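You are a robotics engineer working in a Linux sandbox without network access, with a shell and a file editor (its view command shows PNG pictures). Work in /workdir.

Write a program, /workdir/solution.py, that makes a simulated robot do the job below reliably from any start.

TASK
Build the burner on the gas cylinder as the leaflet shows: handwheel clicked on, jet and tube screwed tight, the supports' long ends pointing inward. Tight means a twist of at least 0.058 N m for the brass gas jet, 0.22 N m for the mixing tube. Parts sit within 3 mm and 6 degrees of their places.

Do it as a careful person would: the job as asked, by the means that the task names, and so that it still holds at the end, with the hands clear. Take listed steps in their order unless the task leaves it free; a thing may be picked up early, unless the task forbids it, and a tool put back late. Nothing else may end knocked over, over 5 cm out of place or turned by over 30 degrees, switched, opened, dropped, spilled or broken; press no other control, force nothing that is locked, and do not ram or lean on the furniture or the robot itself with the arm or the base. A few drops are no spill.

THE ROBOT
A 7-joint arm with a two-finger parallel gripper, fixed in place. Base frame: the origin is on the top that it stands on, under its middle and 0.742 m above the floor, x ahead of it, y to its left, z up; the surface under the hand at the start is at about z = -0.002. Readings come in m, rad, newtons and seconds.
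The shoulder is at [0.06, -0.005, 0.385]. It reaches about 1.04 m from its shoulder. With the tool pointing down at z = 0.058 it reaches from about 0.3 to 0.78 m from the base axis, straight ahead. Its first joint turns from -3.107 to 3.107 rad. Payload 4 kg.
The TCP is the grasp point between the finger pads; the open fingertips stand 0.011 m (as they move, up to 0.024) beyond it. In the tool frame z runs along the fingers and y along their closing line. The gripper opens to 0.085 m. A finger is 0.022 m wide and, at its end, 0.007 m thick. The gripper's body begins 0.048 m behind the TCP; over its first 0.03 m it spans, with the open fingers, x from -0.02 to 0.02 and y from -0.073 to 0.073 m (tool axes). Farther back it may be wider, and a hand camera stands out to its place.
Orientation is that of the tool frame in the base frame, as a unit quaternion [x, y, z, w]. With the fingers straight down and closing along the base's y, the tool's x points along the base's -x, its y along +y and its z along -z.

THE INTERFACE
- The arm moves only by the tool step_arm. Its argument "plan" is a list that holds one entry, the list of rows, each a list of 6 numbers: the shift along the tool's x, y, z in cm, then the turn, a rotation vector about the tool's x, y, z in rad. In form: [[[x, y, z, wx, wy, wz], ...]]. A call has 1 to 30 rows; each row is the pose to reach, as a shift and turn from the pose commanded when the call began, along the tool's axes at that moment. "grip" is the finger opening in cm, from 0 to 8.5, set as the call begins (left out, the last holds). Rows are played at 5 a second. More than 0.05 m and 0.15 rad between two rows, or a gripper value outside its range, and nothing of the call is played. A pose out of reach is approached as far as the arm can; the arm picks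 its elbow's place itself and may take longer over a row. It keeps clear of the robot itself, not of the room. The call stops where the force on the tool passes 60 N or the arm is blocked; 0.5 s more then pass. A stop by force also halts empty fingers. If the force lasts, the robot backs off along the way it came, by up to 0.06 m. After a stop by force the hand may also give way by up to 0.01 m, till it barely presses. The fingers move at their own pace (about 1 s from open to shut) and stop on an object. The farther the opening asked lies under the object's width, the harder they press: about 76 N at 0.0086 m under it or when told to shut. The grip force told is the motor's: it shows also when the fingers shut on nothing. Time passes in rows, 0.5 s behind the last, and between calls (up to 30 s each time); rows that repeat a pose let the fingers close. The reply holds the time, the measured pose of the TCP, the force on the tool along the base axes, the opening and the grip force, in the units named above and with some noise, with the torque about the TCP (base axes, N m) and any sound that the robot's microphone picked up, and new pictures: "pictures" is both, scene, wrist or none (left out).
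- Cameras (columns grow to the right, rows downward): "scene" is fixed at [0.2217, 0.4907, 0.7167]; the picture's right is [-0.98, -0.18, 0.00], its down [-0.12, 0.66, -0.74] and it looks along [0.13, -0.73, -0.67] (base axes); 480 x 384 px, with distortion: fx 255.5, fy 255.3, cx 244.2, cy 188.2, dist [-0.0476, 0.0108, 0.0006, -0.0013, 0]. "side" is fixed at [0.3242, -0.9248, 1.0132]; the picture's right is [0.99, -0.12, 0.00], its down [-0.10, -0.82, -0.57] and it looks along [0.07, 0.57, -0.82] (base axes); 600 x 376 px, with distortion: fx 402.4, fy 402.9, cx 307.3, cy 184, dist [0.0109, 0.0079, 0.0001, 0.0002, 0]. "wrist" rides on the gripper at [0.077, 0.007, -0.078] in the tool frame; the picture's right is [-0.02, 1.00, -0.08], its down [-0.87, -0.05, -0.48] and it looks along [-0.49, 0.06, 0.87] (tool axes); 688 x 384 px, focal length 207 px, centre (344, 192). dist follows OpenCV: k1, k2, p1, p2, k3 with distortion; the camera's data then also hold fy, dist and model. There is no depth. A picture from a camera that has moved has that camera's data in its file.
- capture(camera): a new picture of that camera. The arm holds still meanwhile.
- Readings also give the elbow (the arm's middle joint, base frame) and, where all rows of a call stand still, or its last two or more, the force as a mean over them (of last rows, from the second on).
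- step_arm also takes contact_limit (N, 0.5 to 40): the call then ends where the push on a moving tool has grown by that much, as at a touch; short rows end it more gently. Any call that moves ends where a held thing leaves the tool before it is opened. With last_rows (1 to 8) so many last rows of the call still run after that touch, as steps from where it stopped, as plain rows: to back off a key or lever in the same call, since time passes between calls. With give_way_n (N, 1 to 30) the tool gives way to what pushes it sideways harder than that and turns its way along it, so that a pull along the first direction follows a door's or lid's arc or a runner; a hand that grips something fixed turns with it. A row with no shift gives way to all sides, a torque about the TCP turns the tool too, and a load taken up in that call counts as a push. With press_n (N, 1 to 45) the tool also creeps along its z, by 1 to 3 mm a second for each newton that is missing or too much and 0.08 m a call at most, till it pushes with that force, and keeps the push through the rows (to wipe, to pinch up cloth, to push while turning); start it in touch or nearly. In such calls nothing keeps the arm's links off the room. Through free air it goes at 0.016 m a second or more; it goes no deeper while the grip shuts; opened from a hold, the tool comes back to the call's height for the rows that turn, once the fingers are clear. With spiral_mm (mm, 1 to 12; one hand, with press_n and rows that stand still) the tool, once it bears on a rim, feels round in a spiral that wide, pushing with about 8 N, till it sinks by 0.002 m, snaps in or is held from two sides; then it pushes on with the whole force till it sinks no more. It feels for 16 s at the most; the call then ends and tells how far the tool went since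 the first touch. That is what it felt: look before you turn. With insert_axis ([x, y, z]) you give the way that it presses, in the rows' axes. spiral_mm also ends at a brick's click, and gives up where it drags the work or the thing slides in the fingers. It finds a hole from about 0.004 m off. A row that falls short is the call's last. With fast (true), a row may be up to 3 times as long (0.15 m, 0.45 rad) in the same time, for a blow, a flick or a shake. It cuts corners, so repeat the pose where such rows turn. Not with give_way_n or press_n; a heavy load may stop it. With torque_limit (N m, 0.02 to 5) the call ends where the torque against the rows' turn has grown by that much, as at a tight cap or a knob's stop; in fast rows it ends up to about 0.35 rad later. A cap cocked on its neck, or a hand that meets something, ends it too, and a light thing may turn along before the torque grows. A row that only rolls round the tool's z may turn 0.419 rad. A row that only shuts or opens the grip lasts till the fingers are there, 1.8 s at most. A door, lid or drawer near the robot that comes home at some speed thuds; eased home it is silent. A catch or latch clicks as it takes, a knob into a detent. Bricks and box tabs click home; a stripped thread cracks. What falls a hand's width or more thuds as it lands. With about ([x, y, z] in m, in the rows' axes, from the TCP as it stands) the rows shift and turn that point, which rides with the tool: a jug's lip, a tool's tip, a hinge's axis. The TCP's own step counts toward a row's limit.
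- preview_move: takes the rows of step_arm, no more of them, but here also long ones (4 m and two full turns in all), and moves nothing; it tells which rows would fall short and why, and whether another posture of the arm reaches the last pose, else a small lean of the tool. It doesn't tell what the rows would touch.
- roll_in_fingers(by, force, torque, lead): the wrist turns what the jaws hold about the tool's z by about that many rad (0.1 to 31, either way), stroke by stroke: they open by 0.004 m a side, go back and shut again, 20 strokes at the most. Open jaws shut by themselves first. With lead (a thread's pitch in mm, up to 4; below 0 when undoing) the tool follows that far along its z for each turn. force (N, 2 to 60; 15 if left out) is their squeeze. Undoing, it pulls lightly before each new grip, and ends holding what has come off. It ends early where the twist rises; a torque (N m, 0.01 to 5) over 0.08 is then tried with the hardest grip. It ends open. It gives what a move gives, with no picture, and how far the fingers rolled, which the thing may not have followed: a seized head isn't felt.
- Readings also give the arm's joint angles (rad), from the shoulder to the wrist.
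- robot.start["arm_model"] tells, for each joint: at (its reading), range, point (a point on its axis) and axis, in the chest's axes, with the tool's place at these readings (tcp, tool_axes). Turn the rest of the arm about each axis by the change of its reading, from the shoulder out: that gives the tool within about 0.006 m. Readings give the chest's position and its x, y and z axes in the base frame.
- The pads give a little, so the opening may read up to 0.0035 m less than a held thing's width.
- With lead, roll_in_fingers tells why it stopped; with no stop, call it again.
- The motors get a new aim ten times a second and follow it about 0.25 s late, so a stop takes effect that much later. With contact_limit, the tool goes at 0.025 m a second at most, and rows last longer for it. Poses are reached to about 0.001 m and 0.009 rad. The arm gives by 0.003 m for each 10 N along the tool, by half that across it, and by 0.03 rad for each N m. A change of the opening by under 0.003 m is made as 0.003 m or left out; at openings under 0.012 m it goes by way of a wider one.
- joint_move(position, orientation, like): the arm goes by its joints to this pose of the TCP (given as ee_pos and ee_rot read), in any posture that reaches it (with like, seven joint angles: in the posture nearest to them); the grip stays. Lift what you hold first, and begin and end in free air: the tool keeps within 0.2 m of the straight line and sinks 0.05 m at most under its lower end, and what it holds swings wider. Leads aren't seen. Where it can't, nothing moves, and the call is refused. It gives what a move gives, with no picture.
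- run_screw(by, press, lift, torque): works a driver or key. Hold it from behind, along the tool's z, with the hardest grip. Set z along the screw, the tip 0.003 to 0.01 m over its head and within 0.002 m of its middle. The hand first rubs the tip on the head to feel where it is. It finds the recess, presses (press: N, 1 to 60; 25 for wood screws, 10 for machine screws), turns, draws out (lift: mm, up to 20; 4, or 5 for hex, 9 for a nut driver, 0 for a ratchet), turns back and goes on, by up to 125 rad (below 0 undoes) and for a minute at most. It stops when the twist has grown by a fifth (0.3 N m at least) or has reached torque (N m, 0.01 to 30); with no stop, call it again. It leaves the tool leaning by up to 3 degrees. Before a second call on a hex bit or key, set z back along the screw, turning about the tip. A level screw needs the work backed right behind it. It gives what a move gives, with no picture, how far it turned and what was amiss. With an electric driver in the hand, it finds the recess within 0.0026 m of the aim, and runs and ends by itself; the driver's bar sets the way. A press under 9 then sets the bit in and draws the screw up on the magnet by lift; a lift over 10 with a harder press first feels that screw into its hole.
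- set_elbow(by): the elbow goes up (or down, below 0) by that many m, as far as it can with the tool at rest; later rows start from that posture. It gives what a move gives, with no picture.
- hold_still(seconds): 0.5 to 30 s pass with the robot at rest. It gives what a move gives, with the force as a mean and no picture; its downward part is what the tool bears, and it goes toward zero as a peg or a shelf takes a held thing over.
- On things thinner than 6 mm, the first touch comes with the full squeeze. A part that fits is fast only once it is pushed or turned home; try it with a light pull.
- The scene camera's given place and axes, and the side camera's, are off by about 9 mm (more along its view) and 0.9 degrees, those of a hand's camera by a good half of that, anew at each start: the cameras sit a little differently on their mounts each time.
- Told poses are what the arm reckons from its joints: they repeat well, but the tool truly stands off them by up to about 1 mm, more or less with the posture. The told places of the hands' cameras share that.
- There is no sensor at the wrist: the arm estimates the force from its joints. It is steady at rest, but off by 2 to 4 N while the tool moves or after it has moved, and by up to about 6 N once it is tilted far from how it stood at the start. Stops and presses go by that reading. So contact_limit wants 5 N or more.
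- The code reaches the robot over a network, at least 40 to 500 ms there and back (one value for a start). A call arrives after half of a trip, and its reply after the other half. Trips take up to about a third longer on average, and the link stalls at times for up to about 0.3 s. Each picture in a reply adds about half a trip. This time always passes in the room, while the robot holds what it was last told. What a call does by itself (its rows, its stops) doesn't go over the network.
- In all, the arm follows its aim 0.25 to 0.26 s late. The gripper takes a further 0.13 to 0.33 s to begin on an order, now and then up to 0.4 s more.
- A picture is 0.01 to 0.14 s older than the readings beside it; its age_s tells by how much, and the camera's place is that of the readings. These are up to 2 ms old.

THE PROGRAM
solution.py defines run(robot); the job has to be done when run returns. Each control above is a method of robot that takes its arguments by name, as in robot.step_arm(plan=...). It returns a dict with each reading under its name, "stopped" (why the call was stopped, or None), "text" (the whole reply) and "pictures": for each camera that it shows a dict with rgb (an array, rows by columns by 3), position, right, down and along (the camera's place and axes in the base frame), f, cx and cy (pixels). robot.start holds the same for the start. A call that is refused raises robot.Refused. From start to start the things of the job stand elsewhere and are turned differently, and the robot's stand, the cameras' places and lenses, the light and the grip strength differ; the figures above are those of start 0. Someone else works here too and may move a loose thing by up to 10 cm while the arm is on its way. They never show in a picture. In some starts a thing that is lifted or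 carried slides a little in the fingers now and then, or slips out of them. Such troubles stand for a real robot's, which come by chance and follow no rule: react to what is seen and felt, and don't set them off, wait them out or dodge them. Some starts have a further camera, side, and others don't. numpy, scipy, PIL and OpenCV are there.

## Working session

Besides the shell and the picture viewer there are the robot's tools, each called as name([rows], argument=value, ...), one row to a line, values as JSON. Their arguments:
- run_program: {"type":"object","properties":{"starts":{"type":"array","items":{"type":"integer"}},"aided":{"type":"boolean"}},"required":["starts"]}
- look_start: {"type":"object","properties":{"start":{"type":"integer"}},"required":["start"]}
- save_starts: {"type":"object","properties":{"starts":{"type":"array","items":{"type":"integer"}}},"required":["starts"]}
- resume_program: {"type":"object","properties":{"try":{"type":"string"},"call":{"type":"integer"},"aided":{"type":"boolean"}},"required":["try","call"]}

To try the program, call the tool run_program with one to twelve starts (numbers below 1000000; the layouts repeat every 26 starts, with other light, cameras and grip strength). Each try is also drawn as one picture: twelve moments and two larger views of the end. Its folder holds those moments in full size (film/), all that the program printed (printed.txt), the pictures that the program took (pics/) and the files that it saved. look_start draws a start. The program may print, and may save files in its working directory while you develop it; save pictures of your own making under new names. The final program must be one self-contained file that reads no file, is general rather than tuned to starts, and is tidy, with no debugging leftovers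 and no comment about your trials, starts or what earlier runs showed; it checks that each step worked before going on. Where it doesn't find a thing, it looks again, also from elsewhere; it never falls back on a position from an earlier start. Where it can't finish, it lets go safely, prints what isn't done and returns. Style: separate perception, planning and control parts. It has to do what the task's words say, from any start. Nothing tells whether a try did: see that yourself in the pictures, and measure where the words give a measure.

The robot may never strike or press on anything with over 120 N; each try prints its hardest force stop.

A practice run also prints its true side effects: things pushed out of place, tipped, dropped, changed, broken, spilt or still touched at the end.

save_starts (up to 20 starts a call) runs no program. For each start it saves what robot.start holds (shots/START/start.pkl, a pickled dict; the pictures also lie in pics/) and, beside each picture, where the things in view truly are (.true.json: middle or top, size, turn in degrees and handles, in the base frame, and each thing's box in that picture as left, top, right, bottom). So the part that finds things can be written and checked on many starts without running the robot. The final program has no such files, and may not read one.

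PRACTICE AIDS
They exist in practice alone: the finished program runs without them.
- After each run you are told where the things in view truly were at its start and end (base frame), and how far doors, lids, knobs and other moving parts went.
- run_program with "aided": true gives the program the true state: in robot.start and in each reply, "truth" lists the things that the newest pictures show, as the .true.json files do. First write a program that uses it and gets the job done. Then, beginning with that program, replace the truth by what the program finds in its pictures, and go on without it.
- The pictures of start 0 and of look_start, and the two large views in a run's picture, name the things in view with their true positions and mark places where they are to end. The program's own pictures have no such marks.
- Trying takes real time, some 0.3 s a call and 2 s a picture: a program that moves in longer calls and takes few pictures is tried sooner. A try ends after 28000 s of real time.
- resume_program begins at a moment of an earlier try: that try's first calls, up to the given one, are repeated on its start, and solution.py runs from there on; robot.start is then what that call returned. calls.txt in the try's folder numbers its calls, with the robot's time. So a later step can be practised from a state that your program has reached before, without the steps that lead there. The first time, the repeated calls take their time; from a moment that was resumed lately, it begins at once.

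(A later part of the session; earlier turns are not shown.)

```bash
cd /workdir && cat src/m_arm.py src/p_job.py
```

```text
# ======================================================================================
# Control
# ======================================================================================

ROWS_PER_SECOND = 5
STILL = [0.0] * 6
TOUCH = 8.0  # newtons at which a careful move ends
YIELD = 0.25 * MM  # how far the arm gives for each newton


class Refusal(Setback):
    """The robot wouldn't make a move."""


class Bump(Setback):
    """The arm met something on a way that was taken for free."""


class Arm:
    """The robot's controls, in poses of the base frame. A call that loses the held part raises a Setback."""

    def __init__(self, robot, kinematics):
        self.robot, self.kinematics, self.reading = robot, kinematics, robot.start
        self.camera = Camera(self.reading, self.picture())
        self.hold = None

    @property
    def pose(self):
        return tool_pose(self.reading)

    @property
    def joints(self):
        return np.array(self.reading["joint angles"])

    @property
    def gap(self):
        return float(np.clip(self.reading["finger_gap"], 0, WIDE_OPEN))

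    def picture(self):
        return self.robot.capture(camera="wrist")["pictures"]["wrist"]

    def look(self):
        return View(self.picture(), self.camera, self.gap)

    def call(self, control, **arguments):
        """Runs one control; gives why it stopped, or None."""
        try:
            self.reading = control(**arguments)
        except self.robot.Refused as refusal:
            raise Refusal(f"the robot refused a move: {refusal}") from None
        if self.hold and self.gap < max(width_of(self.hold) - 5 * MM, 1.5 * MM):
            part, self.hold = self.hold.part, None
            raise Setback(f"the {part.name} isn't in the fingers")
        return self.reading["stopped"]

    def move(self, target, speed=0.08, **options):
        """Goes straight to the target; gives why it stopped, or None."""
        path = straight_path(pose(), inverse(self.pose) @ target, speed / ROWS_PER_SECOND, 0.14)
        rows = [np.r_[100 * step[:3, 3], rotation_vector(step[:3, :3])].tolist() for step in path]
        return self.call(self.robot.step_arm, plan=[rows[:30]], **options)

    def settle(self, target):
        """Takes out what little the arm is off the target."""
        for _ in range(3):
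            shift, turn = difference(self.pose, target)
            if norm(shift) < 0.25 * MM and norm(turn) < 0.25 * DEG:
                break
            self.move(target)

    def hop(self, joints):
        tool = self.kinematics.chain(joints)[0]
        stopped = self.call(self.robot.joint_move, position=tool[:3, 3].tolist(), like=joints.tolist(),
                            orientation=Rotation.from_matrix(tool[:3, :3]).as_quat().tolist())
        if norm(difference(self.pose, tool)[0]) > 0.01:
            raise Bump(f"the arm stopped on its way: {stopped}")

    def swing(self, goal, stretch=1.2):
        """Goes to a posture by the joints, in stretches short enough to be taken straight."""
        start = self.joints
        for joints in np.linspace(start, goal, 2 + int(np.abs(goal - start)[:6].max() / stretch))[1:]:
            try:
                self.hop(joints)
            except Refusal:
                if stretch < 0.2:
                    raise
                self.swing(joints, stretch / 3)

    def rest(self, seconds):
        self.call(self.robot.hold_still, seconds=seconds)

    def open(self, gap):
        self.hold = None
        if abs(gap - self.gap) > 3 * MM:
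            self.call(self.robot.step_arm, plan=[[STILL]], grip=float(100 * gap))

    def shut(self, hold):
        self.hold = hold
        self.call(self.robot.step_arm, plan=[[STILL]], grip=0.0)

    def press(self, direction, force, seconds, **options):
        axis = self.pose[:3, :3].T @ unit(direction)
        return self.call(self.robot.step_arm, plan=[[STILL] * (seconds * ROWS_PER_SECOND)], press_n=force,
                         insert_axis=axis.tolist(), **options)

    def feel_to(self, target, way, beyond=0.0):
        """Goes gently to the target, coming from along the way, until it touches; gives how far short it is."""
        way = unit(way)
        if self.short_of(target, way) < 12 * MM or not self.move(shifted(target, 8 * MM * way), contact_limit=TOUCH):
            self.move(shifted(target, -beyond * way), speed=0.012, contact_limit=TOUCH)
        return self.short_of(target, way)

    def short_of(self, target, way):
        return difference(target, self.pose)[0] @ unit(way)

    def ease_off(self, way, force):
        """Takes back a push of this force."""
        self.move(shifted(self.pose, force * YIELD * unit(way)))

    def back_away(self):
        self.move(backed(self.pose, STANDOFF), contact_limit=2 * TOUCH)

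    def let_go(self):
        self.open(opening_for(self.hold))
        self.back_away()

    def grasp(self, hold, frame, way):
        """Takes the part that lies in this frame, and draws it clear along the way."""
        tool = frame @ inverse(hold.frame)
        if self.feel_to(tool, -tool[:3, 2]) > 4 * MM:
            raise Setback(f"the fingers met something before they were round the {hold.part.name}")
        if self.reading["stopped"]:
            self.ease_off(EZ, TOUCH / 2)
        self.shut(hold._replace(frame=inverse(self.pose) @ frame))
        if self.gap > width_of(hold) + hold.grip.skew + 2.5 * MM:
            self.open(opening_for(hold))
            raise Setback(f"the {hold.part.name} sits askew in the fingers")
        if self.move(shifted(self.pose, way), speed=0.05, contact_limit=40 if hold.part is WHEEL else 20):
            self.let_go()
            raise Setback(f"the {hold.part.name} doesn't come loose")

    def lay(self, frame):
        """Lays the held part down in this frame, or where it first bears."""
        self.feel_to(frame @ inverse(self.hold.frame), EZ)
        self.let_go()

    def insert(self, frame, seat):
        """Slides the held part along its axis into this frame; gives whether it went home on the seat."""
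        tool, way = frame @ inverse(self.hold.frame), unit(frame[:3, 2])
        mouth = shifted(tool, (seat.part.stroke + 8 * MM) * way)
        self.move(mouth, contact_limit=TOUCH)
        self.settle(mouth)
        may_miss = seat.part is SUPPORT  # its foot can pass beside the post, so the socket's bottom has to be felt
        touched = self.move(shifted(tool, -(9 if may_miss else 1.5) * MM * way), speed=0.012, contact_limit=TOUCH)
        if may_miss and not touched:
            return False
        if self.short_of(tool, way) > seat.slack:
            self.press(-way, TOUCH, 2, spiral_mm=6)
            touched = False
        short = self.short_of(tool, way)
        aside = norm(difference(tool, self.pose)[0] - short * way)
        home = -(10 * MM if may_miss else seat.slack + 2 * MM) < short < seat.slack and aside < 7 * MM
        if seat.clicks and home:
            return self.click(way)
        if not touched:
            self.ease_off(way, TOUCH / 2)
        return home

    def click(self, way):
        """Pushes against the way, harder and harder, until a snap is heard; gives whether it was."""
        force = TOUCH
        while "snap" not in self.reading["text"] and force < 44:
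            force += 12
            self.press(-way, force, 2)
        heard = "snap" in self.reading["text"]
        self.ease_off(way, force)
        return heard

    def screw(self, hold, frame, thread):
        """Screws the part in this frame down from above, until the twist has risen to the thread's torque."""
        tool = frame @ inverse(hold.frame)
        if self.feel_to(tool, EZ) > 3 * MM:
            raise Setback(f"the fingers met something before they were round the {hold.part.name}")
        self.settle(tool)
        for _ in range(8):
            stopped = self.call(self.robot.roll_in_fingers, by=20, force=thread.squeeze, torque=thread.torque,
                                lead=thread.pitch / MM)
            if stopped and "torque asked" in stopped:
                self.open(opening_for(hold))
                return self.back_away()
            if self.short_of(tool, EZ) < -thread.travel - 3 * MM:
                break
        raise Setback(f"the {hold.part.name} didn't get tight")


# ======================================================================================
# The job
# ======================================================================================

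ATTEMPTS = 8
EASILY_KNOCKED = (CAP, SUPPORT)  # these are checked once more at the end
TROUBLES = (Setback, ValueError, IndexError, cv2.error)  # a fit that breaks down counts as a setback, too


class Scout:
    """Takes the camera round the table and keeps the scene up to date."""

    def __init__(self, arm, planner, scene):
        self.arm, self.planner, self.scene = arm, planner, scene
        self.rounds = 0

    def travel(self, goal, gap=None):
        """Goes to a posture by a clear route, with the fingers at this opening if one is given."""
        if gap:
            self.arm.open(gap)
        try:
            for joints in self.planner.route(self.arm.joints, goal, self.arm.gap, self.arm.hold):
                self.arm.swing(joints)
        except Bump:
            self.scene.set_table(inset(self.scene.table, 0.03))
            raise

    def view_of(self, point, distance, slant, earlier=(), apart=0.0):
        """A list with one new view of the point, from farther off if need be, or none if the arm can't get one."""
        for extra in (0, 0.06, 0.14):
            lookouts = self.planner.lookouts(self.arm.joints, self.arm.camera, point, distance + extra, slant, earlier, apart)
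            for joints in lookouts[:3]:
                with contextlib.suppress(Setback):
                    self.travel(joints)
                    self.arm.open(WIDE_OPEN)
                    return [self.arm.look()]
        return []

    def views_of(self, point, distance, slant, count, apart):
        views = []
        for _ in range(count):
            views += self.view_of(point, distance, slant, views, apart)
        return views or [self.arm.look()]

    def panorama(self):
        """Four views from where the hand is, a quarter turn apart."""
        self.arm.open(WIDE_OPEN)
        start, views = self.arm.joints, []
        for wrist in np.array([135, 45, -45, -135]) * np.copysign(DEG, start[6]):
            self.arm.swing(np.r_[start[:6], wrist])
            views.append(self.arm.look())
        return views

    def overview(self, middle):
        """Views of the table from high up, all round a point, and each time from other places."""
        self.rounds += 1
        phase = azimuth(middle) + (5 + 25 * self.rounds) * DEG
        spots = [np.r_[middle[:2], self.scene.level] + 0.3 * heading(phase + angle) for angle in around(6)]
        views = [view for spot in spots for view in self.view_of(spot, 0.48, 18 * DEG)]
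        return views or [self.arm.look()]

    def comb(self):
        """Views that between them show all of the table within reach, also behind the tall things."""
        self.rounds += 1
        scene, views = self.scene, []
        spots = np.r_[scene.valve[:2, 3], scene.level + 0.01] + lattice(*[(way, 1.0, 0.07) for way in (EX, EY)])
        spots = spots[(scene.distance(spots) > 0.015) & (norm(spots) < REACH - 0.15)]
        spots = spots[np.argsort(norm(spots - scene.valve[:3, 3] - 0.3 * heading(2.4 * self.rounds)))]
        while len(spots) and len(views) < 14:
            done = norm(spots - spots[0]) < 0.12
            for view in self.view_of(spots[0], 0.44, 15 * DEG):
                views.append(view)
                done |= view.shows(view.project(spots)) & (norm(spots - view.eye) < 0.58) & ~scene.hides(spots, view.eye)
            spots = spots[~done]
        return views or [self.arm.look()]

    def sight_valve(self, views):
        """The valve's frame, or None; the views from round it that bear it out are added to the others."""
        rough = find_cylinder(views, self.scene.palette, self.scene.table)
        if rough is None:
            return None
        views += self.overview(rough[:3, 3])
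        return measure_valve(self.arm.camera, views, rough)

    def survey(self):
        """Finds the table, the cylinder, the leaflet and the kit, and measures the camera's mount on the way."""
        scene, camera = self.scene, self.arm.camera
        views = self.panorama()
        calibrate_on_pads(camera, views[:2])
        scene.palette = Palette(views)
        scene.set_table(find_table(views, scene.palette))
        valve = self.seek("cylinder", views, self.arm.pose, lambda: self.sight_valve(views))
        cylinder = Thing(CYLINDER, valve)
        scene.things.append(cylinder)
        leaflet = self.seek("leaflet", views, valve, lambda: find_leaflet(views, scene.palette, scene.table, scene.things))
        scene.things.append(Thing(LEAFLET, leaflet, margin=0.01))
        scene.floor = 0.15
        close = self.views_of(valve[:3, 3], 0.2, 40 * DEG, 5, 35 * DEG)
        cylinder.frame = scene.valve = calibrate(camera, views + close, valve)
        scene.clarity = agreement(VALVE, scene.valve, close)
        scene.level = apply(scene.valve, -FLANGE_HEIGHT * MM * EZ)[2]
        take_stock(scene, views)
        if len(scene.loose()) < len(KIT):
            take_stock(scene, views + self.comb())
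        scene.floor, scene.headroom = scene.level, 0.14

    def seek(self, name, views, middle, find):
        """What the finder gives; as long as that is nothing, views from round the middle are added."""
        for _ in range(3):
            found = find()
            if found is not None:
                return found
            views += self.overview(middle[:3, 3])
        raise Setback(f"the {name} wasn't found")

    def look_on_table(self, part):
        """The loose parts of this kind that lie together on the table, measured from close by."""
        scene = self.scene
        for _ in range(3):
            if not scene.loose(part):
                blocks = scene.all(BLOCK) if part is SUPPORT else []
                close = [view for block in blocks for view in self.views_of(block.middle, 0.25, 35 * DEG, 2, 30 * DEG)]
                take_stock(scene, close + self.comb())
            if not scene.loose(part):
                break
            known = scene.loose(part)[0]
            views = self.views_of(known.middle, 0.15 + 1.2 * part.shape.reach, 28 * DEG, 2, 30 * DEG)
            found = look_again(scene, views, known)
            if found and norm(found.middle - known.middle) < 0.07:
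                return [thing for thing in scene.loose(part) if norm(thing.middle - known.middle) < 0.07]
        return []

    def look_on_things(self, part):
        """A list with the part, if it has fallen on the cylinder or into the shield."""
        scene = self.scene
        for perch in [Thing(CYLINDER, scene.valve), *scene.loose(SHIELD)]:
            views = self.views_of(perch.frame[:3, 3], 0.2 + part.shape.reach, 20 * DEG, 4, 20 * DEG)
            merit, thing = find_perched(scene, views, part, perch)
            if merit > 0.7 * scene.clarity:
                scene.things.append(thing)
                return [thing]
        return []

    def locate(self, part):
        things = self.look_on_table(part) or self.look_on_things(part)
        if not things:
            raise Setback(f"the {part.name} wasn't found")
        return things

    def inspect(self, seat):
        """The part that is on or over the seat, or None."""
        part, home = seat.part, self.scene.valve @ seat.frame
        views = self.views_of(apply(home, part.shape.middle), 0.15 + 1.2 * part.shape.reach, 45 * DEG, 2, 40 * DEG)
        frame = frame_on_burner(part, home, views, self.scene)
        self.scene.forget([thing for thing in self.scene.things if thing.seat is seat])
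        return None if frame is None else self.scene.put(part, frame, seat)


def sits_at(thing, frame, rise=0.0):
    """Whether the thing is in this frame, or up to so much short of it."""
    x, y, z = apply(inverse(frame), thing.middle) - thing.shape.middle
    axes = (2,) if thing.part.round else (0, 2)
    play = (3.5 if thing.part is SUPPORT else 2.8) * MM  # a support leans a little in its socket
    return (np.hypot(x, y) < play and -2.5 * MM < z < rise + 2 * MM
            and all(angle_between(thing.frame[:3, k], frame[:3, k]) < 6 * DEG for k in axes))


class Builder:
    """Puts the parts on the burner one by one, and checks each before it goes on."""

    def __init__(self, robot):
        kinematics = Kinematics(robot.start)
        self.scene = Scene()
        self.planner = Planner(kinematics, self.scene)
        self.arm = Arm(robot, kinematics)
        self.scout = Scout(self.arm, self.planner, self.scene)
        self.rest_posture = self.arm.joints
        self.approached = set()  # the seats to which a part has been brought
        self.done = set()

    def pick(self, thing, transfer):
        self.scout.travel(transfer.pick.free, opening_for(transfer.hold))
        frame = final_sighting(thing.part, transfer.pick.frame, self.arm.look())
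        if frame is None:
            raise Setback(f"the {thing.part.name} isn't where it was")
        self.arm.grasp(transfer.hold, frame, transfer.pick.way)
        self.scene.forget([thing])

    def lay_down(self, berth):
        self.scout.travel(berth.loaded)
        self.scene.put(self.arm.hold.part, berth.frame)
        self.approached &= self.done
        self.arm.lay(berth.frame)

    def fetch(self, seat, misplaced):
        """Takes the seat's part in a hold fit for putting it on, laying it anew if need be; gives the berth."""
        for _ in range(4):
            things = [misplaced] if misplaced else self.scout.locate(seat.part)
            direct = [(transfer.cost, thing, transfer) for thing in things
                      if (transfer := self.planner.fitting(thing, seat))]
            if direct:
                _, thing, transfer = min(direct, key=first)
                self.pick(thing, transfer)
                return transfer.place
            transfer = self.planner.detour(things[0], seat)
            if transfer is None:
                break
            self.pick(things[0], transfer)
            self.lay_down(transfer.place)
            misplaced = None
        raise Setback(f"no hold was found on the {seat.part.name}")

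    def put_on(self, seat, berth):
        self.scout.travel(berth.loaded)
        self.approached.add(seat)
        hold = self.arm.hold
        for _ in range(2):
            self.arm.hold = hold._replace(frame=frame_in_hand(hold.part, hold.frame, self.arm.look()))
            if self.arm.insert(berth.frame, seat):
                self.scene.put(seat.part, berth.frame, seat)
                return self.arm.let_go()
            self.arm.move(shifted(berth.frame @ inverse(self.arm.hold.frame), berth.way), speed=0.04)
        raise Setback(f"the {seat.part.name} didn't go home")

    def tighten(self, seat):
        thing = self.scene.put(seat.part, self.scene.valve @ seat.start, seat)
        hold, berth = self.planner.screwing(thing)
        self.scout.travel(berth.free, opening_for(hold))
        self.arm.screw(hold, berth.frame, seat.thread)

    def install(self, seat):
        """One attempt at a step of the leaflet; after a setback at the seat, it first looks at what the seat holds."""
        home = self.scene.valve @ seat.frame
        thing = self.scout.inspect(seat) if seat in self.approached else None
        if seat.clicks or not (thing and sits_at(thing, home, seat.thread.travel if seat.thread else 0)):
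            self.put_on(seat, self.fetch(seat, thing))
        if seat.thread:
            self.tighten(seat)
        if not self.in_place(seat):
            raise Setback(f"the {seat.part.name} doesn't sit in its place")

    def in_place(self, seat):
        thing = self.scout.inspect(seat)
        return thing and sits_at(thing, self.scene.valve @ seat.frame)

    def empty_hand(self):
        """Lays down what the hand holds: on a free spot if it can, or else straight below."""
        for berth in self.planner.resting_places(self.arm.hold, self.arm.pose):
            with contextlib.suppress(Setback):
                self.lay_down(berth)
            if not self.arm.hold:
                return
        frame = self.arm.pose @ self.arm.hold.frame
        self.arm.lay(shifted(frame, (self.scene.level - frame[2, 3]) * EZ))

    def recover(self):
        """Gets the hand empty and free."""
        with contextlib.suppress(*TROUBLES):
            self.arm.rest(1.5)
            if self.arm.hold:
                self.empty_hand()
        with contextlib.suppress(*TROUBLES):
            if self.planner.room(self.arm.joints, self.arm.gap).min() < 0.01:
                self.arm.back_away()

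    def do_step(self, seat):
        self.done.discard(seat)
        for attempt in range(ATTEMPTS):
            self.planner.variety = 0.5 * attempt
            try:
                self.install(seat)
                return self.done.add(seat)
            except TROUBLES as trouble:
                print(f"Setback: {trouble}.")
                self.recover()
        raise Setback(f"the {seat.part.name} couldn't be put on")

    def build(self):
        self.scout.survey()
        for seat in SEATS:
            self.do_step(seat)
        for seat in SEATS:
            if seat.part in EASILY_KNOCKED and not self.in_place(seat):
                self.do_step(seat)

    def withdraw(self):
        with contextlib.suppress(*TROUBLES):
            self.scout.travel(self.rest_posture)


def run(robot):
    builder = Builder(robot)
    try:
        builder.build()
        print("The burner is built.")
    except TROUBLES as trouble:
        missing = [seat.part.name for seat in SEATS if seat not in builder.done]
        print(f"Stopped: {trouble}. Not done: {', '.join(missing) or 'the last check'}.")
    builder.withdraw()
```

```bash
cd /workdir && cat dev/lib.py dev/hook.py dev/inject.py dev/build.sh dev/s2.sh dev/t51.py dev/t37.py; ls dev; ls | head -50
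```

```text
import glob,pickle,sys,time,os
for _f in sorted(glob.glob('/workdir/src/*.py')): exec(compile(open(_f).read(),_f,'exec'))
np.set_printoptions(precision=3,suppress=True,linewidth=200)
def loadrun(d,pat='*',cam=None):
    ws=[pickle.load(open(f,'rb')) for f in sorted(glob.glob(f'{d}/{pat}.pkl'))]
    if cam is None: T=ws[0]['T']; cam=Camera({'ee_pos':T[:3,3],'ee_rot':Rotation.from_matrix(T[:3,:3]).as_quat()},ws[0])
    tr={}
    for w in ws:
        for t in w.get('truth') or []: tr[(t['name'],round(t['centre'][0],2) if 'support' in t['name'] else 0,round(t['centre'][1],2) if 'support' in t['name'] else 0)]=t
    return cam,[View(w,cam,w['gap'] or .085) for w in ws],list(tr.values())
def tile(ims,cols,out='/workdir/dev/v.png'):
    ims=list(ims)
    while len(ims)%cols: ims.append(ims[0]*0)
    cv2.imwrite(out,np.vstack([np.hstack(ims[i:i+cols]) for i in range(0,len(ims),cols)]))
def overlay(v,items,size=(480,400),pad=8,label='',mask=False,whole=False):
    P=[v.outline(s,f,2.0)[1] for s,f in items]; A=np.clip(np.vstack(P),0,v.size)
    lo,hi=(np.zeros(2),v.size) if whole else (A.min(0)-pad,A.max(0)+pad); z=min(size/(hi-lo)); c=(lo+hi)/2
    M=np.array([[z,0,size[0]/2-z*c[0]],[0,z,size[1]/2-z*c[1]]])
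    src=v.rgb[:,:,::-1].copy()
    if mask: src[~v.open_sight,0]=120
    im=cv2.warpAffine(src,M,size,flags=cv2.INTER_CUBIC); im=(255*(im/255.)**0.8).astype(np.uint8)
    for pts,col in zip(P,[(255,0,255),(0,255,0),(255,255,0),(0,0,255)]*5):
        for p in np.clip(pts@M[:,:2].T+M[:,2],-9,9999): cv2.circle(im,tuple(np.round(p).astype(int)),1 if z>1.5 else 0,col,-1)
    cv2.putText(im,label,(3,14),0,0.5,(0,255,255),1); return im
NAMES={'red handwheel':WHEEL,'brass gas jet':JET,'wind shield':SHIELD,'mixing tube':TUBE,'brass burner head':HEAD,'black burner cap':CAP,'pan support':SUPPORT,'parts board':BOARD,'slotted block':BLOCK}
def truth_thing(t,s):
    c=np.array(t['centre']); y=t['yaw']*DEG; ti=t['tilt']*DEG; p=NAMES.get(t['name'])
    sh=p.shape if p else {'leaflet':LEAFLET}.get(t['name'])
    if sh is None: return None
    R=rotation(y*EZ)
    if p is SUPPORT: R=R@rotation(-ti*EY)
    elif p and t['tilt']>20: R=axes_from(heading(y-90*DEG)*np.sin(ti)+EZ*np.cos(ti),EZ)
    return Thing(sh,pose(c,R*s)@pose(-sh.middle),part=p)
def loadlog(d):
    L=pickle.load(open(f'/workdir/runs/{d}/log.pkl','rb'))
    for n,k,o in L:
        if isinstance(o,dict):
            for p in o['pictures'].values(): p['rgb']=cv2.imdecode(p['rgb'],1)
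    return L
def logviews(d):
    "camera, {call number: view}, truth by name"
    L=loadlog(d); cam=Camera(L[0][2],L[1][2]['pictures']['wrist']); gap=L[0][2]['finger_gap']; V={}; T={}
    for i,(n,k,o) in enumerate(L):
        if not isinstance(o,dict): continue
        if n=='capture':
            V[i]=View(o['pictures']['wrist'],cam,min(gap,.085)); V[i].truth=o.get('truth') or []
            for nm in {t['name'] for t in V[i].truth}:
                ts=[t for t in V[i].truth if t['name']==nm]
                if len(ts)>=len(T.get(nm,[])): T[nm]=ts
        else: gap=o['finger_gap']
    return cam,V,T
class Replay:
    class Refused(Exception): pass
    def __init__(s,d,strict=True): s.L=loadlog(d); s.i=0; s.start=s.L[0][2]; s.t=0
    def __getattr__(s,n):
        def f(**k):
            s.i+=1; m,kk,o=s.L[s.i]
            assert m==n,('replay diverged',s.i,m,n)
            if isinstance(o,str): raise s.Refused(o)
            s.t=o.get('time') or s.t
            return o
        return f
def loadsurvey(d):
    "scene after survey, views by call, truth"
    cam,V,T=logviews(d); S=pickle.load(open(f'/tmp/sv_{d}.pk','rb')); cam.mount=S['mount']
    sc=Scene(); sc.set_table(S['table']); sc.valve=S['valve']; sc.level=S['level']; ks=sorted(V)
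    sc.palette=Palette([V[k] for k in ks[1:5]]); sc.things+=[Thing(CYLINDER,sc.valve),Thing(LEAFLET,S['leaflet'],.01)]
    return sc,V,T
PN={p.name:p for p in KIT}
class Run:
    def __init__(s,d):
        d=os.path.basename(glob.glob(f'/workdir/runs/{d.replace("_","_start") if "start" not in d else d}')[0])
        s.d=d; s.L=pickle.load(open(f'/workdir/runs/{d}/log.pkl','rb')); s.S=pickle.load(open(f'/workdir/runs/{d}/states.pkl','rb')); s.kin=Kinematics(s.L[0][2])
        s.keys=sorted(k for k in s.S if isinstance(k,int)); s.cam=Camera(s.L[0][2],s.L[1][2]['pictures']['wrist'])
        if s.keys: s.cam.mount=s.S[s.keys[0]]['mount']
    def reading(s,i):
        while not (isinstance(s.L[i][2],dict) and 'joint angles' in s.L[i][2]): i-=1
        return s.L[i][2]
    def q(s,i): return np.array(s.reading(i)['joint angles'])
    def caps(s,a,b): return [i for i in range(a,min(b+1,len(s.L))) if s.L[i][0]=='capture']
    def view(s,i):
        p=dict(s.L[i][2]['pictures']['wrist']); p['rgb']=cv2.imdecode(p['rgb'],1); v=View(p,s.cam,float(np.clip(s.reading(i)['finger_gap'],0,.085))); v.truth=s.L[i][2].get('truth') or []; return v
    def scene(s,i):
        S=s.S[max(k for k in s.keys if k<=i)]; sc=Scene(); sc.set_table(S['table']); sc.valve=S['valve']; sc.floor=sc.level=S['level']; sc.headroom=.14; sc.clarity=S.get('clarity',.7)
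        sc.palette=Palette.__new__(Palette); sc.palette.room,sc.palette.table=S['pal']; sc.things+=[Thing(CYLINDER,sc.valve),Thing(LEAFLET,S['leaflet'],.01)]
        for n,F,k in S['things']: sc.put(PN[n],F,None if k is None else SEATS[k])
        return sc
def why(pl,q,gap,hold=None,ignored=None):
    "which thing is nearest to which body point"
    sc=pl.scene; keep=sc.things; r=pl.room(q,gap,hold,ignored); k=r.argmin(); n=len(hand_points(round(gap/MM))[0]); who='floor/wall'
    for t in keep:
        sc.things=[x for x in keep if x is not t]
        if pl.room(q,gap,hold,ignored)[k]>r[k]+1e-6: who=t.part.name if t.part else {id(CYLINDER):'cyl',id(LEAFLET):'leaflet',id(ROBOT_STAND):'stand'}[id(t.shape)]
    sc.things=keep
    return '%.1f %s %s'%(r[k]/MM,'hand%s'%np.round(hand_points(round(gap/MM))[0][k]/MM) if k<n else 'arm%d'%(k-n) if k<n+12 else 'load',who)
import re
def events(R,name):
    return [(int(l.split()[0][1:]),l) for l in open(f'/workdir/runs/{R.d}/trace.txt') if l.startswith('#') and re.match(name,l.split(None,3)[3])]
def comb_caps(R,k):
    "captures that fed the take_stock at call k"
    prev=max([0]+[i for i,l in events(R,'take_stock|look_again|>>>|do_step|find_perched|frame_on') if i<k]); return R.caps(prev+1,k)
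def truths(V,p):
    T=[]
    for v in V[::-1]:
        for t in v.truth:
            if NAMES.get(t['name']) is p and all(p is SUPPORT and norm(np.array(t['centre'])-u['centre'])>.01 for u in T): T.append(t)
    return T


# ---- dev hook ----
import pickle as _pk, time as _time, traceback as _tb
np.set_printoptions(precision=3,suppress=True,linewidth=200)
LOG=[]; TRUTH={}; _F=open('trace.txt','w'); _print=print; NOTES=[]; ROBOT=None
def tr(*a): _print('#%d t%.0f c%.0f'%(len(LOG)-1,ROBOT.t if ROBOT else 0,_time.process_time()),*a,file=_F,flush=True)
def print(*a): tr('>>>',*a); NOTES.append('#%d %s'%(len(LOG)-1,' '.join(map(str,a)).replace('Setback: the ','')[:70]))
def r1(x): return np.round(np.asarray(x,float),1)
class Rec:
    def __init__(s,r):
        s._r=r; s.start=r.start; s.Refused=r.Refused; LOG.append(('start',{},s._pack(r.start))); s.t=0
    def _pack(s,o):
        o=dict(o); o['pictures']={k:dict(v,rgb=cv2.imencode('.png',np.asarray(v['rgb']))[1]) for k,v in (o.get('pictures') or {}).items() if k=='wrist'}; return o
    def __getattr__(s,n):
        def f(**k):
            try: o=getattr(s._r,n)(**k)
            except s.Refused as e:
                LOG.append((n,k,str(e))); tr('REFUSED',n,str(e)[:200]); raise
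            LOG.append((n,k,s._pack(o))); s.t=o.get('time') or s.t
            if n=='capture':
                for nm in {t['name'] for t in o.get('truth') or []}: TRUTH[nm]=[t for t in o['truth'] if t['name']==nm]
            ex=[l for l in o['text'].split('\n') if 'so far' not in l and l.split(':')[0] not in ('time','ee_pos','ee_rot','contact_force','mean force','torque','finger_gap','finger_force','joint angles','elbow','chest position','chest axes',"joints allow a turn about the tool's z of")]
            if ex and n!='capture': tr('   ',n,' | '.join(ex).replace('the force on the tool changed by as much as was asked','TOUCH')[:150],o.get('contact_force'))
            if s.t>globals().get('TMAX',2500): raise RuntimeError('too long')
            return o
        return f
def dif(part,a,b):
    "shift of the middle (mm) and tilt (deg) from frame a to frame b"
    ax=2 if part.round else 0
    return '%s %.1fdeg'%(r1((apply(b,part.shape.middle)-apply(a,part.shape.middle))/MM),max(angle_between(a[:3,k],b[:3,k]) for k in (2,ax))/DEG)
def vs_truth(part,frame):
    ts=[truth_thing(t,size_of(frame)) for n,tt in TRUTH.items() if NAMES.get(n) is part for t in tt]
    return ' err '+dif(part,min(ts,key=lambda t:norm(t.middle-apply(frame,part.shape.middle))).frame,frame) if ts else ''
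def wrap_(owner,name,say):
    f=owner[name] if isinstance(owner,dict) else getattr(owner,name)
    def g(*a,**k):
        r=f(*a,**k)
        try: m=say(r,*a)
        except Exception: m=_tb.format_exc()[-300:]
        if m: tr(name,m)
        return r
    owner.__setitem__(name,g) if isinstance(owner,dict) else setattr(owner,name,g)
def say_tf(r): 
    return 'None' if r is None else 'grip %d cost %.1f %.1f tilts %s'%(r.hold.part.grips.index(r.hold.grip),r.pick.cost,r.place.cost,[round(angle_between((b.frame@inverse(r.hold.frame))[:3,2],-EZ)/DEG) for b in (r.pick,r.place)])
STATES={}
def snap(b):
    sc=b.scene; STATES[len(LOG)-1]=dict(mount=b.arm.camera.mount,valve=sc.valve,clarity=sc.clarity,level=sc.level,table=sc.table,pal=(sc.palette.room,sc.palette.table),leaflet=sc.things[2].frame,things=[(t.part.name,t.frame,t.seat and SEATS.index(t.seat)) for t in sc.things if t.part])
def hooks(G):
    wrap_(G,'take_stock',lambda r,sc,v:' '.join('%s%s'%(t.part.name.split()[-1][:3],np.round(t.middle[:2],2)) for t in sc.loose()))
    wrap_(G,'look_again',lambda r,sc,v,t:t.part.name+(' NONE' if not r else ' %d views ag %.2f at %s moved %s%s'%(len(v),agreement(r.shape,r.frame,v),r.middle,dif(t.part,t.frame,r.frame),vs_truth(t.part,r.frame))))
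    wrap_(G,'final_sighting',lambda r,p,f,v:'NONE'+vs_truth(p,f) if r is None else 'ag %.2f %s%s'%(agreement(p.shape,r,[v]),dif(p,f,r),vs_truth(p,r)))
    wrap_(G,'frame_in_hand',lambda r,p,f,v:STATES.update({('hand',len(LOG)-1):(p.name,f,r)}) or 'gap %.1f ag %.2f>%.2f %s%s was%s'%(v.gap/MM,agreement(p.shape,v.tool@f,[v]),agreement(p.shape,v.tool@r,[v]),dif(p,f,r),vs_truth(p,v.tool@r),vs_truth(p,v.tool@f)))
    wrap_(G,'frame_on_burner',lambda r,p,h,v,c:STATES.update({('seat',len(LOG)-1):(p.name,h,r)}) or p.name+(' NONE'+vs_truth(p,h) if r is None else ' ag %.2f %s%s'%(agreement(p.shape,r,v),dif(p,h,r),vs_truth(p,r))))
    wrap_(G,'find_perched',lambda r,sc,v,p,pe:snap(BUILDER) or STATES.update({('perch',len(LOG)-1):(p.name,pe.frame,len(v))}) or '%s on %s %d views merit %.2f/%.2f at %s%s'%(p.name,pe.part and 'shield',len(v),r[0],sc.clarity,r[1].middle,vs_truth(p,r[1].frame)))
    wrap_(Arm,'insert',lambda r,a,f,c:'%s at %s F %s'%(r,dif(a.hold.part,f,a.pose@a.hold.frame),a.reading['contact_force']))
    wrap_(Arm,'press',lambda r,a,d,f,s:'%g N at %s'%(f,r1(a.pose[:3,3]/MM)))
    wrap_(Planner,'detour',lambda r,*a:say_tf(r))
    wrap_(Scout,'locate',lambda r,s,p:snap(BUILDER))
    wrap_(Scout,'survey',lambda r,s:snap(BUILDER) or 'valve %s %.3f level %.1f'%(s.scene.valve[:3,3],size_of(s.scene.valve),s.scene.level/MM))
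    wrap_(Builder,'do_step',lambda r,b,s:snap(b) or '===== '+s.part.name)
    wrap_(Builder,'__init__',lambda r,b,rb:G.update(BUILDER=b))
    pk=Builder.pick
    def pick(b,t,tf): tr('pick',t.part.name,say_tf(tf)); return pk(b,t,tf)
    Builder.pick=pick
hooks(globals())
_run=run
def run(robot):
    global ROBOT
    ROBOT=Rec(robot)
    try: _run(ROBOT)
    except Exception: tr(_tb.format_exc()); _print(_tb.format_exc()[-400:])
    _print('t%.0f c%.0f'%(ROBOT.t,_time.process_time()),'; '.join(NOTES[:3]+NOTES[3:][-1:]),len(NOTES))
    _pk.dump(LOG,open('log.pkl','wb')); _pk.dump(STATES,open('states.pkl','wb'))


# ---- dev: practice drops ----
TMAX=7000; ATTEMPTS=4
_travel=Scout.travel; _DROPPED=set(); _NOW=[None]
def _drop_travel(self,goal,gap=None):
    arm=self.arm; hold=arm.hold; kin=self.planner.kinematics
    if not hold or _NOW[0] in _DROPPED or norm((kin.chain(goal)[0][:3,3]-self.scene.valve[:3,3]))>.2: return _travel(self,goal,gap)
    _DROPPED.add(_NOW[0]); rng=np.random.default_rng(int(abs(self.scene.valve[0,3])*1e7)+_NOW[0])
    if rng.random()>DROP_SHARE: return _travel(self,goal,gap)
    stops=[arm.joints]+self.planner.route(arm.joints,goal,arm.gap,hold)
    path=np.vstack([np.linspace(a,b,40) for a,b in itertools.pairwise(stops)]); pos=np.array([kin.chain(q)[0][:3,3] for q in path])
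    s=np.r_[0,np.cumsum(norm(np.diff(pos,axis=0)))]
    at=s[-1]-rng.uniform(.02,.14) if rng.random()<NEAR_SHARE else rng.uniform(0,s[-1])
    k=min(np.searchsorted(s,at),len(s)-1)
    for q in stops[1:k//40+1]: arm.swing(q)
    arm.swing(path[k]); arm.open(min(arm.gap+.02,.085)); arm.rest(1.0)
    raise Setback(f'INJ the {hold.part.name} dropped at r %.2f z %.2f'%(norm((pos[k]-self.scene.valve[:3,3])[:2]),pos[k][2]))
Scout.travel=_drop_travel
DROP_SHARE=1.0; NEAR_SHARE=.5
_do=Builder.do_step
def _do_step(self,seat):
    _NOW[0]=SEATS.index(seat)
    if seat.part in (HEAD,CAP) and SEATS[_NOW[0]-1] not in self.done: return
    try: _do(self,seat)
    except Setback as e: print('FAILED',e)
Builder.do_step=_do_step
def _build(self):
    self.scout.survey()
    for seat in SEATS: self.do_step(seat)
    if len(self.done)<9: raise Setback('some')
Builder.build=_build
#!/bin/bash
# build.sh [extra.py ...]: no argument = final program
cd /workdir
if [ $# -eq 0 ]; then cat src/*.py > solution.py; else
( cat src/*.py; echo; sed -n '/^NAMES=/,/return Thing(sh/p' dev/lib.py; for f in "$@"; do cat dev/$f; done; cat dev/hook.py ) > solution.py; fi
python -m py_compile solution.py && wc -l solution.py
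#!/bin/bash
# s2.sh RUN_START first-call last-call [width]: compact trace
./show.sh $1 p 400 | awk -v a=$2 -v b=$3 '{k=substr($1,2)+0} k>=a&&k<=b' | sed 's/ t[0-9]* / /; s/take_stock.*\(...\[[^[]*\)$/stock ..\1/; s/ moved \[[^]]*\] [0-9.]*d//; s/find_perched/perch/; s/pan support/sup/; s/mixing //; s/burner //; s/gas //; s/wind //; s/hand\(wheel\)/\1/; s/ cost / /; s/ tilts / /; s/stopped: //; s/step_arm //; s/>>> the />>> /' | sed "s/ *|* *hardest press.* N//" | grep -v " detour grip\|^#[0-9]* *\(joint_move\|hold_still\)* *\[" | cut -c1-${4:-130}
from lib import *
ims=[]
for a in sys.argv[1:]:
    d,k,pn=a.split(':'); R=Run(d); k=max(i for i,l in events(R,'take_stock') if i<=int(k)); P=globals()[pn]
    sc=R.scene(min(x for x in R.keys if x>=k)); V=[R.view(i) for i in comb_caps(R,k)]; sc.forget(sc.loose(P)); T=[t for t in truths(V,P) if t['centre'][2]<.05][0]; c=np.array(T['centre'])
    s=Search(sc,V,P); rgb,seen=s.plan(); resp=(s.patches if P.round else s.strokes)(rgb,seen)*ramp(polygon_distance(s.grid[..., :2], sc.table), 0, -0.05)
    sp,st=s.chart.peaks(resp,P.shape.reach,40,sc.level); j=norm((sp-c)[:,:2]).argmin(); tt=truth_thing(T,size_of(sc.valve)); bv=best_views(s.views,apply(tt.frame,P.shape.filling))
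    print(a,len(V),'rank',j,'off %.0f'%(1000*norm((sp[j]-c)[:2])),'str',st[[0,min(5,len(st)-1),j]].round(2),'views',[round(norm(v.eye-c),2).item() for v in bv],'merit at truth %.2f'%max(s.match(l)[0] for l in s.lies(np.r_[c[:2],sc.level])),'others',[round(float(max(s.match(l)[0] for l in s.lies(x))),2) for x in sp[:4]])
    r,cc=s.chart.cells(c); cut=lambda im:cv2.resize(im[r-40:r+40,cc-40:cc+40],(200,200),interpolation=cv2.INTER_NEAREST)
    ims+=[cut(rgb[:,:,::-1]*(.5+.5*seen[...,None])).astype(np.uint8),cut(np.dstack([s.cue(rgb,seen)*255]*3)).astype(np.uint8)]+[overlay(v,[(P.shape,tt.frame)],(200,200),pad=25,mask=True) for v in (bv or sorted(s.views,key=lambda v:norm(v.eye-c)))[:1]]
tile(ims,6)
from lib import *
ims=[]
for a in sys.argv[1:]:
    d,k,pn=a.split(':'); R=Run(d); k=int(k); sc=R.scene(k); P=globals()[pn]; V=[R.view(i) for i in R.caps(0,k)[-2:]]
    old=[t for t in sc.loose() if t.part is P]; sc.forget(old); T=[t for t in V[-1].truth if NAMES.get(t['name']) is P][0]
    s=Search(sc,V,P); ms=[s.match(l) for l in s.lies(np.r_[T['centre'][:2],sc.level])]; m=max(ms,key=first)[1]
    tt=truth_thing(T,size_of(sc.valve)); ft=best_fit(P.shape,[tt.frame],V,resting_moves)
    print(a,T['centre'],T['yaw'],T['tilt'],T['size'],[(round(x[0],2),x[1] and np.round(unit(x[1].frame[:3,2]),1)) for x in ms],'true',unit(tt.frame[:3,2]).round(1),'%.2f'%ft[0])
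    for v in V: ims+= [overlay(v,[(P.shape,m.frame)],(200,200),pad=8,label=a),overlay(v,[(P.shape,ft[1])],(200,200),pad=8,label='true')]
tile(ims,4)
base0.py
base1.py
build.sh
c1.py
calls.py
corr0.npy
cyl0.pkl
depth.py
ed.py
hook.py
inject.py
lib.py
m1.py
m2.py
m3.py
m4.py
m5.py
m_scene0.png
m_scene1.png
m_scene2.png
m_side0.png
m_side1.png
m_side2.png
m_wrist0.png
m_wrist1.png
m_wrist2.png
meas.py
mkres.py
mont.py
none.py
pp.sh
pv.py
res.py
s2.sh
sb.sh
show.sh
slides.py
survey.py
survey.txt
t1.py
t10.py
t11.py
t12.py
t13.py
t14.py
t15.py
t16.py
t17.py
t18.py
t19.py
t2.py
t20.py
t21.py
t22.py
t23.py
t24.py
t25.py
t26.py
t27.py
t28.py
t29.py
t3.py
t30.py
t31.py
t32.py
t33.py
t34.py
t35.py
t36.py
t37.py
t38.py
t39.py
t4.py
t40.py
t41.py
t42.py
t43.py
t44.py
t45.py
t46.py
t47.py
t48.py
t49.py
t5.py
t50.py
t51.py
t52.py
t53.py
t6.py
t7.py
t8.py
t9.py
tri.py
v.png
v2.png
x0.py
x1.py
x2.py
x3.py
x4.py
x5.py
x6.py
x7.py
y0.py
y1.py
__pycache__
dev
pics
runs
shots
solution.py
src
start0
```

```bash
cd /workdir/dev && cat t52.py t53.py; ls /tmp/jet*.pk; ls ../runs | tail -20; cat ed.py
```

```text
from lib import *
# cache the plan pictures of jet searches
out=[]
for f in sorted(glob.glob('../runs/02[35679]*/states.pkl'))[int(sys.argv[1])::2]:
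    R=Run(f.split('/')[2]); n=0
    for k,l in events(R,'take_stock'):
        ks=[x for x in R.keys if x>=k]
        if not ks or n>=4: continue
        sc=R.scene(ks[0]); V=[R.view(i) for i in comb_caps(R,k) if i>1]; sc.forget(sc.loose(JET)); T=[t for t in truths(V,JET) if -.05<t['centre'][2]<.05]
        if not T: continue
        s=Search(sc,V,JET); rgb,seen=s.plan(); n+=1
        out.append((R.d[1:].replace('start','')+':%d'%k,rgb,seen,(sc.palette.room,sc.palette.table),s.chart.cells(np.array(T[0]['centre'])),ramp(polygon_distance(s.grid[..., :2], sc.table), 0, -0.05).astype(np.float32)))
pickle.dump(out,open(f'/tmp/jet{sys.argv[1]}.pk','wb'))
from lib import *
D=sum([pickle.load(open(f'/tmp/jet{k}.pk','rb')) for k in (0,1)],[]); radius=JET.shape.reach/.0025; res=collections.defaultdict(list)
for name,rgb,seen,pal,(r,c),w in D:
    if not seen[r,c]: continue
    P=Palette.__new__(Palette); P.room,P.table=pal; tones=tones_of(rgb); ground=surroundings(rgb,radius); red,yel,lig=(tones-ground).transpose(2,0,1); onwood=ramp(P.woodiness(ground),.5,.75)*seen
    brass=seen*P.likeness('brass',tones,ground)
    odd=ramp(norm(np.dstack([2*red,2*yel,lig])),.06,.3)*onwood
    def patch(cue):
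        a,b=(blur(cue,s*radius)/(blur(seen,s*radius)+.1) for s in (.4,1.1)); return a-b
    E=edge_maps(2*vivid(rgb))*ndimage.binary_erosion(seen)/np.float32(255)
    EB=np.array([blur(e,.5*radius) for e in E]); allround=np.sqrt(EB).mean(0)**2; lo=np.sort(EB,0)[:6].mean(0)
    for key,resp in dict(brass=patch(brass),odd=patch(odd),both=patch(np.maximum(odd,brass)),allround=allround,lo=lo,mix=patch(brass)+2*lo,mix2=patch(np.maximum(odd,brass))+2*lo).items():
        resp=resp*w; tops=(resp>0)&(resp==ndimage.maximum_filter(resp,int(2*radius)+1)); v=resp[r-3:r+4,c-3:c+4].max(); res[key].append((int((resp[tops]>v).sum()),round(float(v),2)))
for k,v in res.items(): print(k,len(v),sorted(x[0] for x in v)[-22:],min(x[1] for x in v))
/tmp/jet0.pk
/tmp/jet1.pk
025_start87
025_start88
025_start94
025_start95
025_start97
025_start98
025_start99
026_start100
026_start101
026_start103
026_start66
026_start67
026_start81
026_start97
027_start104
027_start105
027_start106
027_start107
027_start108
027_start109
def sub(f,a,b):
    f='/workdir/'+f; s=open(f).read(); assert s.count(a)==1,(f,a,s.count(a)); open(f,'w').write(s.replace(a,b))
def between(f,a,b,new):
    f='/workdir/'+f; s=open(f).read(); assert s.count(a)==1,(f,a,s.count(a)); i=s.index(a); j=s.index(b,i+1) if b else len(s); open(f,'w').write(s[:i]+new+s[j:])
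```

```bash
cd /workdir/dev && cat t27.py t42.py show.sh sb.sh pv.py mkres.py; df -h /workdir | tail -1
```

```text
from lib import *
def say(r): return 'None' if r is None else 'g%d cost %.1f %.1f tilts %s'%(r.hold.part.grips.index(r.hold.grip),r.pick.cost,r.place.cost,[round(angle_between((b.frame@inverse(r.hold.frame))[:3,2],-EZ)/DEG) for b in (r.pick,r.place)])
for a in sys.argv[1:]:
    d,i,k=a.split(':'); R=Run(d); sc=R.scene(int(i)); pl=Planner(R.kin,sc); seat=SEATS[int(k)]
    for th in [t for t in sc.loose() if t.part is seat.part]:
        t=time.time(); tf=pl.fitting(th,seat); t1=time.time(); df=tf or pl.detour(th,seat); t2=time.time(); n=None
        if df:
            sc.forget([th])
            try: n=len(pl.route(df.pick.loaded,df.place.loaded,width_of(df.hold),df.hold))
            except Setback: n='NOROUTE'
            sc.things.append(th)
        print(a,th.middle,say(tf),'|',tf is None and say(df),'t %.1f %.1f %.1f'%(t1-t,t2-t1,time.time()-t2),n,df and why(pl,R.kin.follow(df.pick.frame@inverse(df.hold.frame),df.pick.free),opening_for(df.hold),None,th))
from lib import *
import collections
for a in sys.argv[1:]:
    d,i,k=a.split(':'); R=Run(d); sc=R.scene(int(i)); pl=Planner(R.kin,sc); seat=SEATS[int(k)]
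    for th in [t for t in sc.loose() if t.part is seat.part]:
        print(th.middle,'z',unit(th.frame[:3,2]),'x',unit(th.frame[:3,0]),'level',sc.level,'valve',sc.valve[:3,3],'way',pl.way_off(th))
        C=collections.Counter()
        for least,hold,b in pl.options(th):
            g=th.part.grips.index(hold.grip); r=b()
            if r is False: C[g,'fouls']+=1
            elif r: C[g,'ok']+=1
            else:
                tool=th.frame@inverse(hold.frame); ps=R.kin.postures(tool)
                C[g,'noIK' if not ps else why(pl,ps[0],opening_for(hold),None,th)]+=1
        for k_,v in list(C.items())[:40]: print(k_,v,end='; ')
#!/bin/bash
# show.sh RUN_START sed-range [width]
sed 's/  */ /g; s/; the commanded pose.*\(got\|one\)//; s/\[ /[/g; s/ \]/]/g; s/deg/d/g; s/final_sighting/fs/; s/look_again/la/; s/frame_in_hand/fih/; s/frame_on_burner/fob/; s/ 2 views//; s/ c[0-9]* / /; s/Setback: //' /workdir/runs/${1/_/_start}/trace.txt | sed -n "$2" | cut -c1-${3:-200}
#!/bin/bash
# sb.sh RUN [before] : setbacks with context
for d in /workdir/runs/$1*; do grep -q ">>> S\|REFUSED\|Trace" $d/trace.txt && { echo "== ${d##*/}"; grep -B${2:-2} ">>> S\|REFUSED\|Trace" $d/trace.txt | grep -v '^--' | sed 's/  */ /g; s/; the commanded pose.*got//' | cut -c1-170; }; done; true
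from lib import *
# pv.py RUN:call ... : plain pictures (nearest capture at or before)
ims=[]; Rs={}
for a in sys.argv[1:]:
    d,k=a.split(':'); R=Rs.setdefault(d,None) or Run(d); Rs[d]=R; k=R.caps(0,int(k))[-1]; v=R.view(k); im=(255*(v.rgb[:300,130:560,::-1]/255.)**.75).astype(np.uint8).copy(); cv2.putText(im,f'{d}:{k}',(3,14),0,.5,(0,255,255)); ims.append(im)
tile(ims,3)
# mkres.py RUN call first_step last_step : writes res.py, which goes on from that state
from lib import *
import base64
R=Run(sys.argv[1]); k=int(sys.argv[2]); S=R.S[max(x for x in R.keys if x<=k)]
open('res.py','w').write('''
import pickle as _p, base64 as _b
def _build(self):
    S=_p.loads(_b.b64decode(%r)); sc=self.scene; sc.set_table(S['table']); sc.valve=S['valve']; sc.floor=sc.level=S['level']; sc.headroom=.14; sc.clarity=S.get('clarity',.7)
    sc.palette=Palette.__new__(Palette); sc.palette.room,sc.palette.table=S['pal']; sc.things+=[Thing(CYLINDER,sc.valve),Thing(LEAFLET,S['leaflet'],.01)]
    for n,F,k in S['things']: sc.put({p.name:p for p in KIT}[n],F,None if k is None else SEATS[k])
    self.arm.camera.mount=S['mount']; self.rest_posture=np.array(%r); self.done=set(SEATS[:%s]); self.recover()
    for seat in SEATS[%s:%s+1]: self.do_step(seat)
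Builder.build=_build
'''%(base64.b64encode(pickle.dumps(S)),list(map(float,R.q(0))),sys.argv[3],sys.argv[3],sys.argv[4]))
/dev/vda        252G  6.9G   75G   9% /
```

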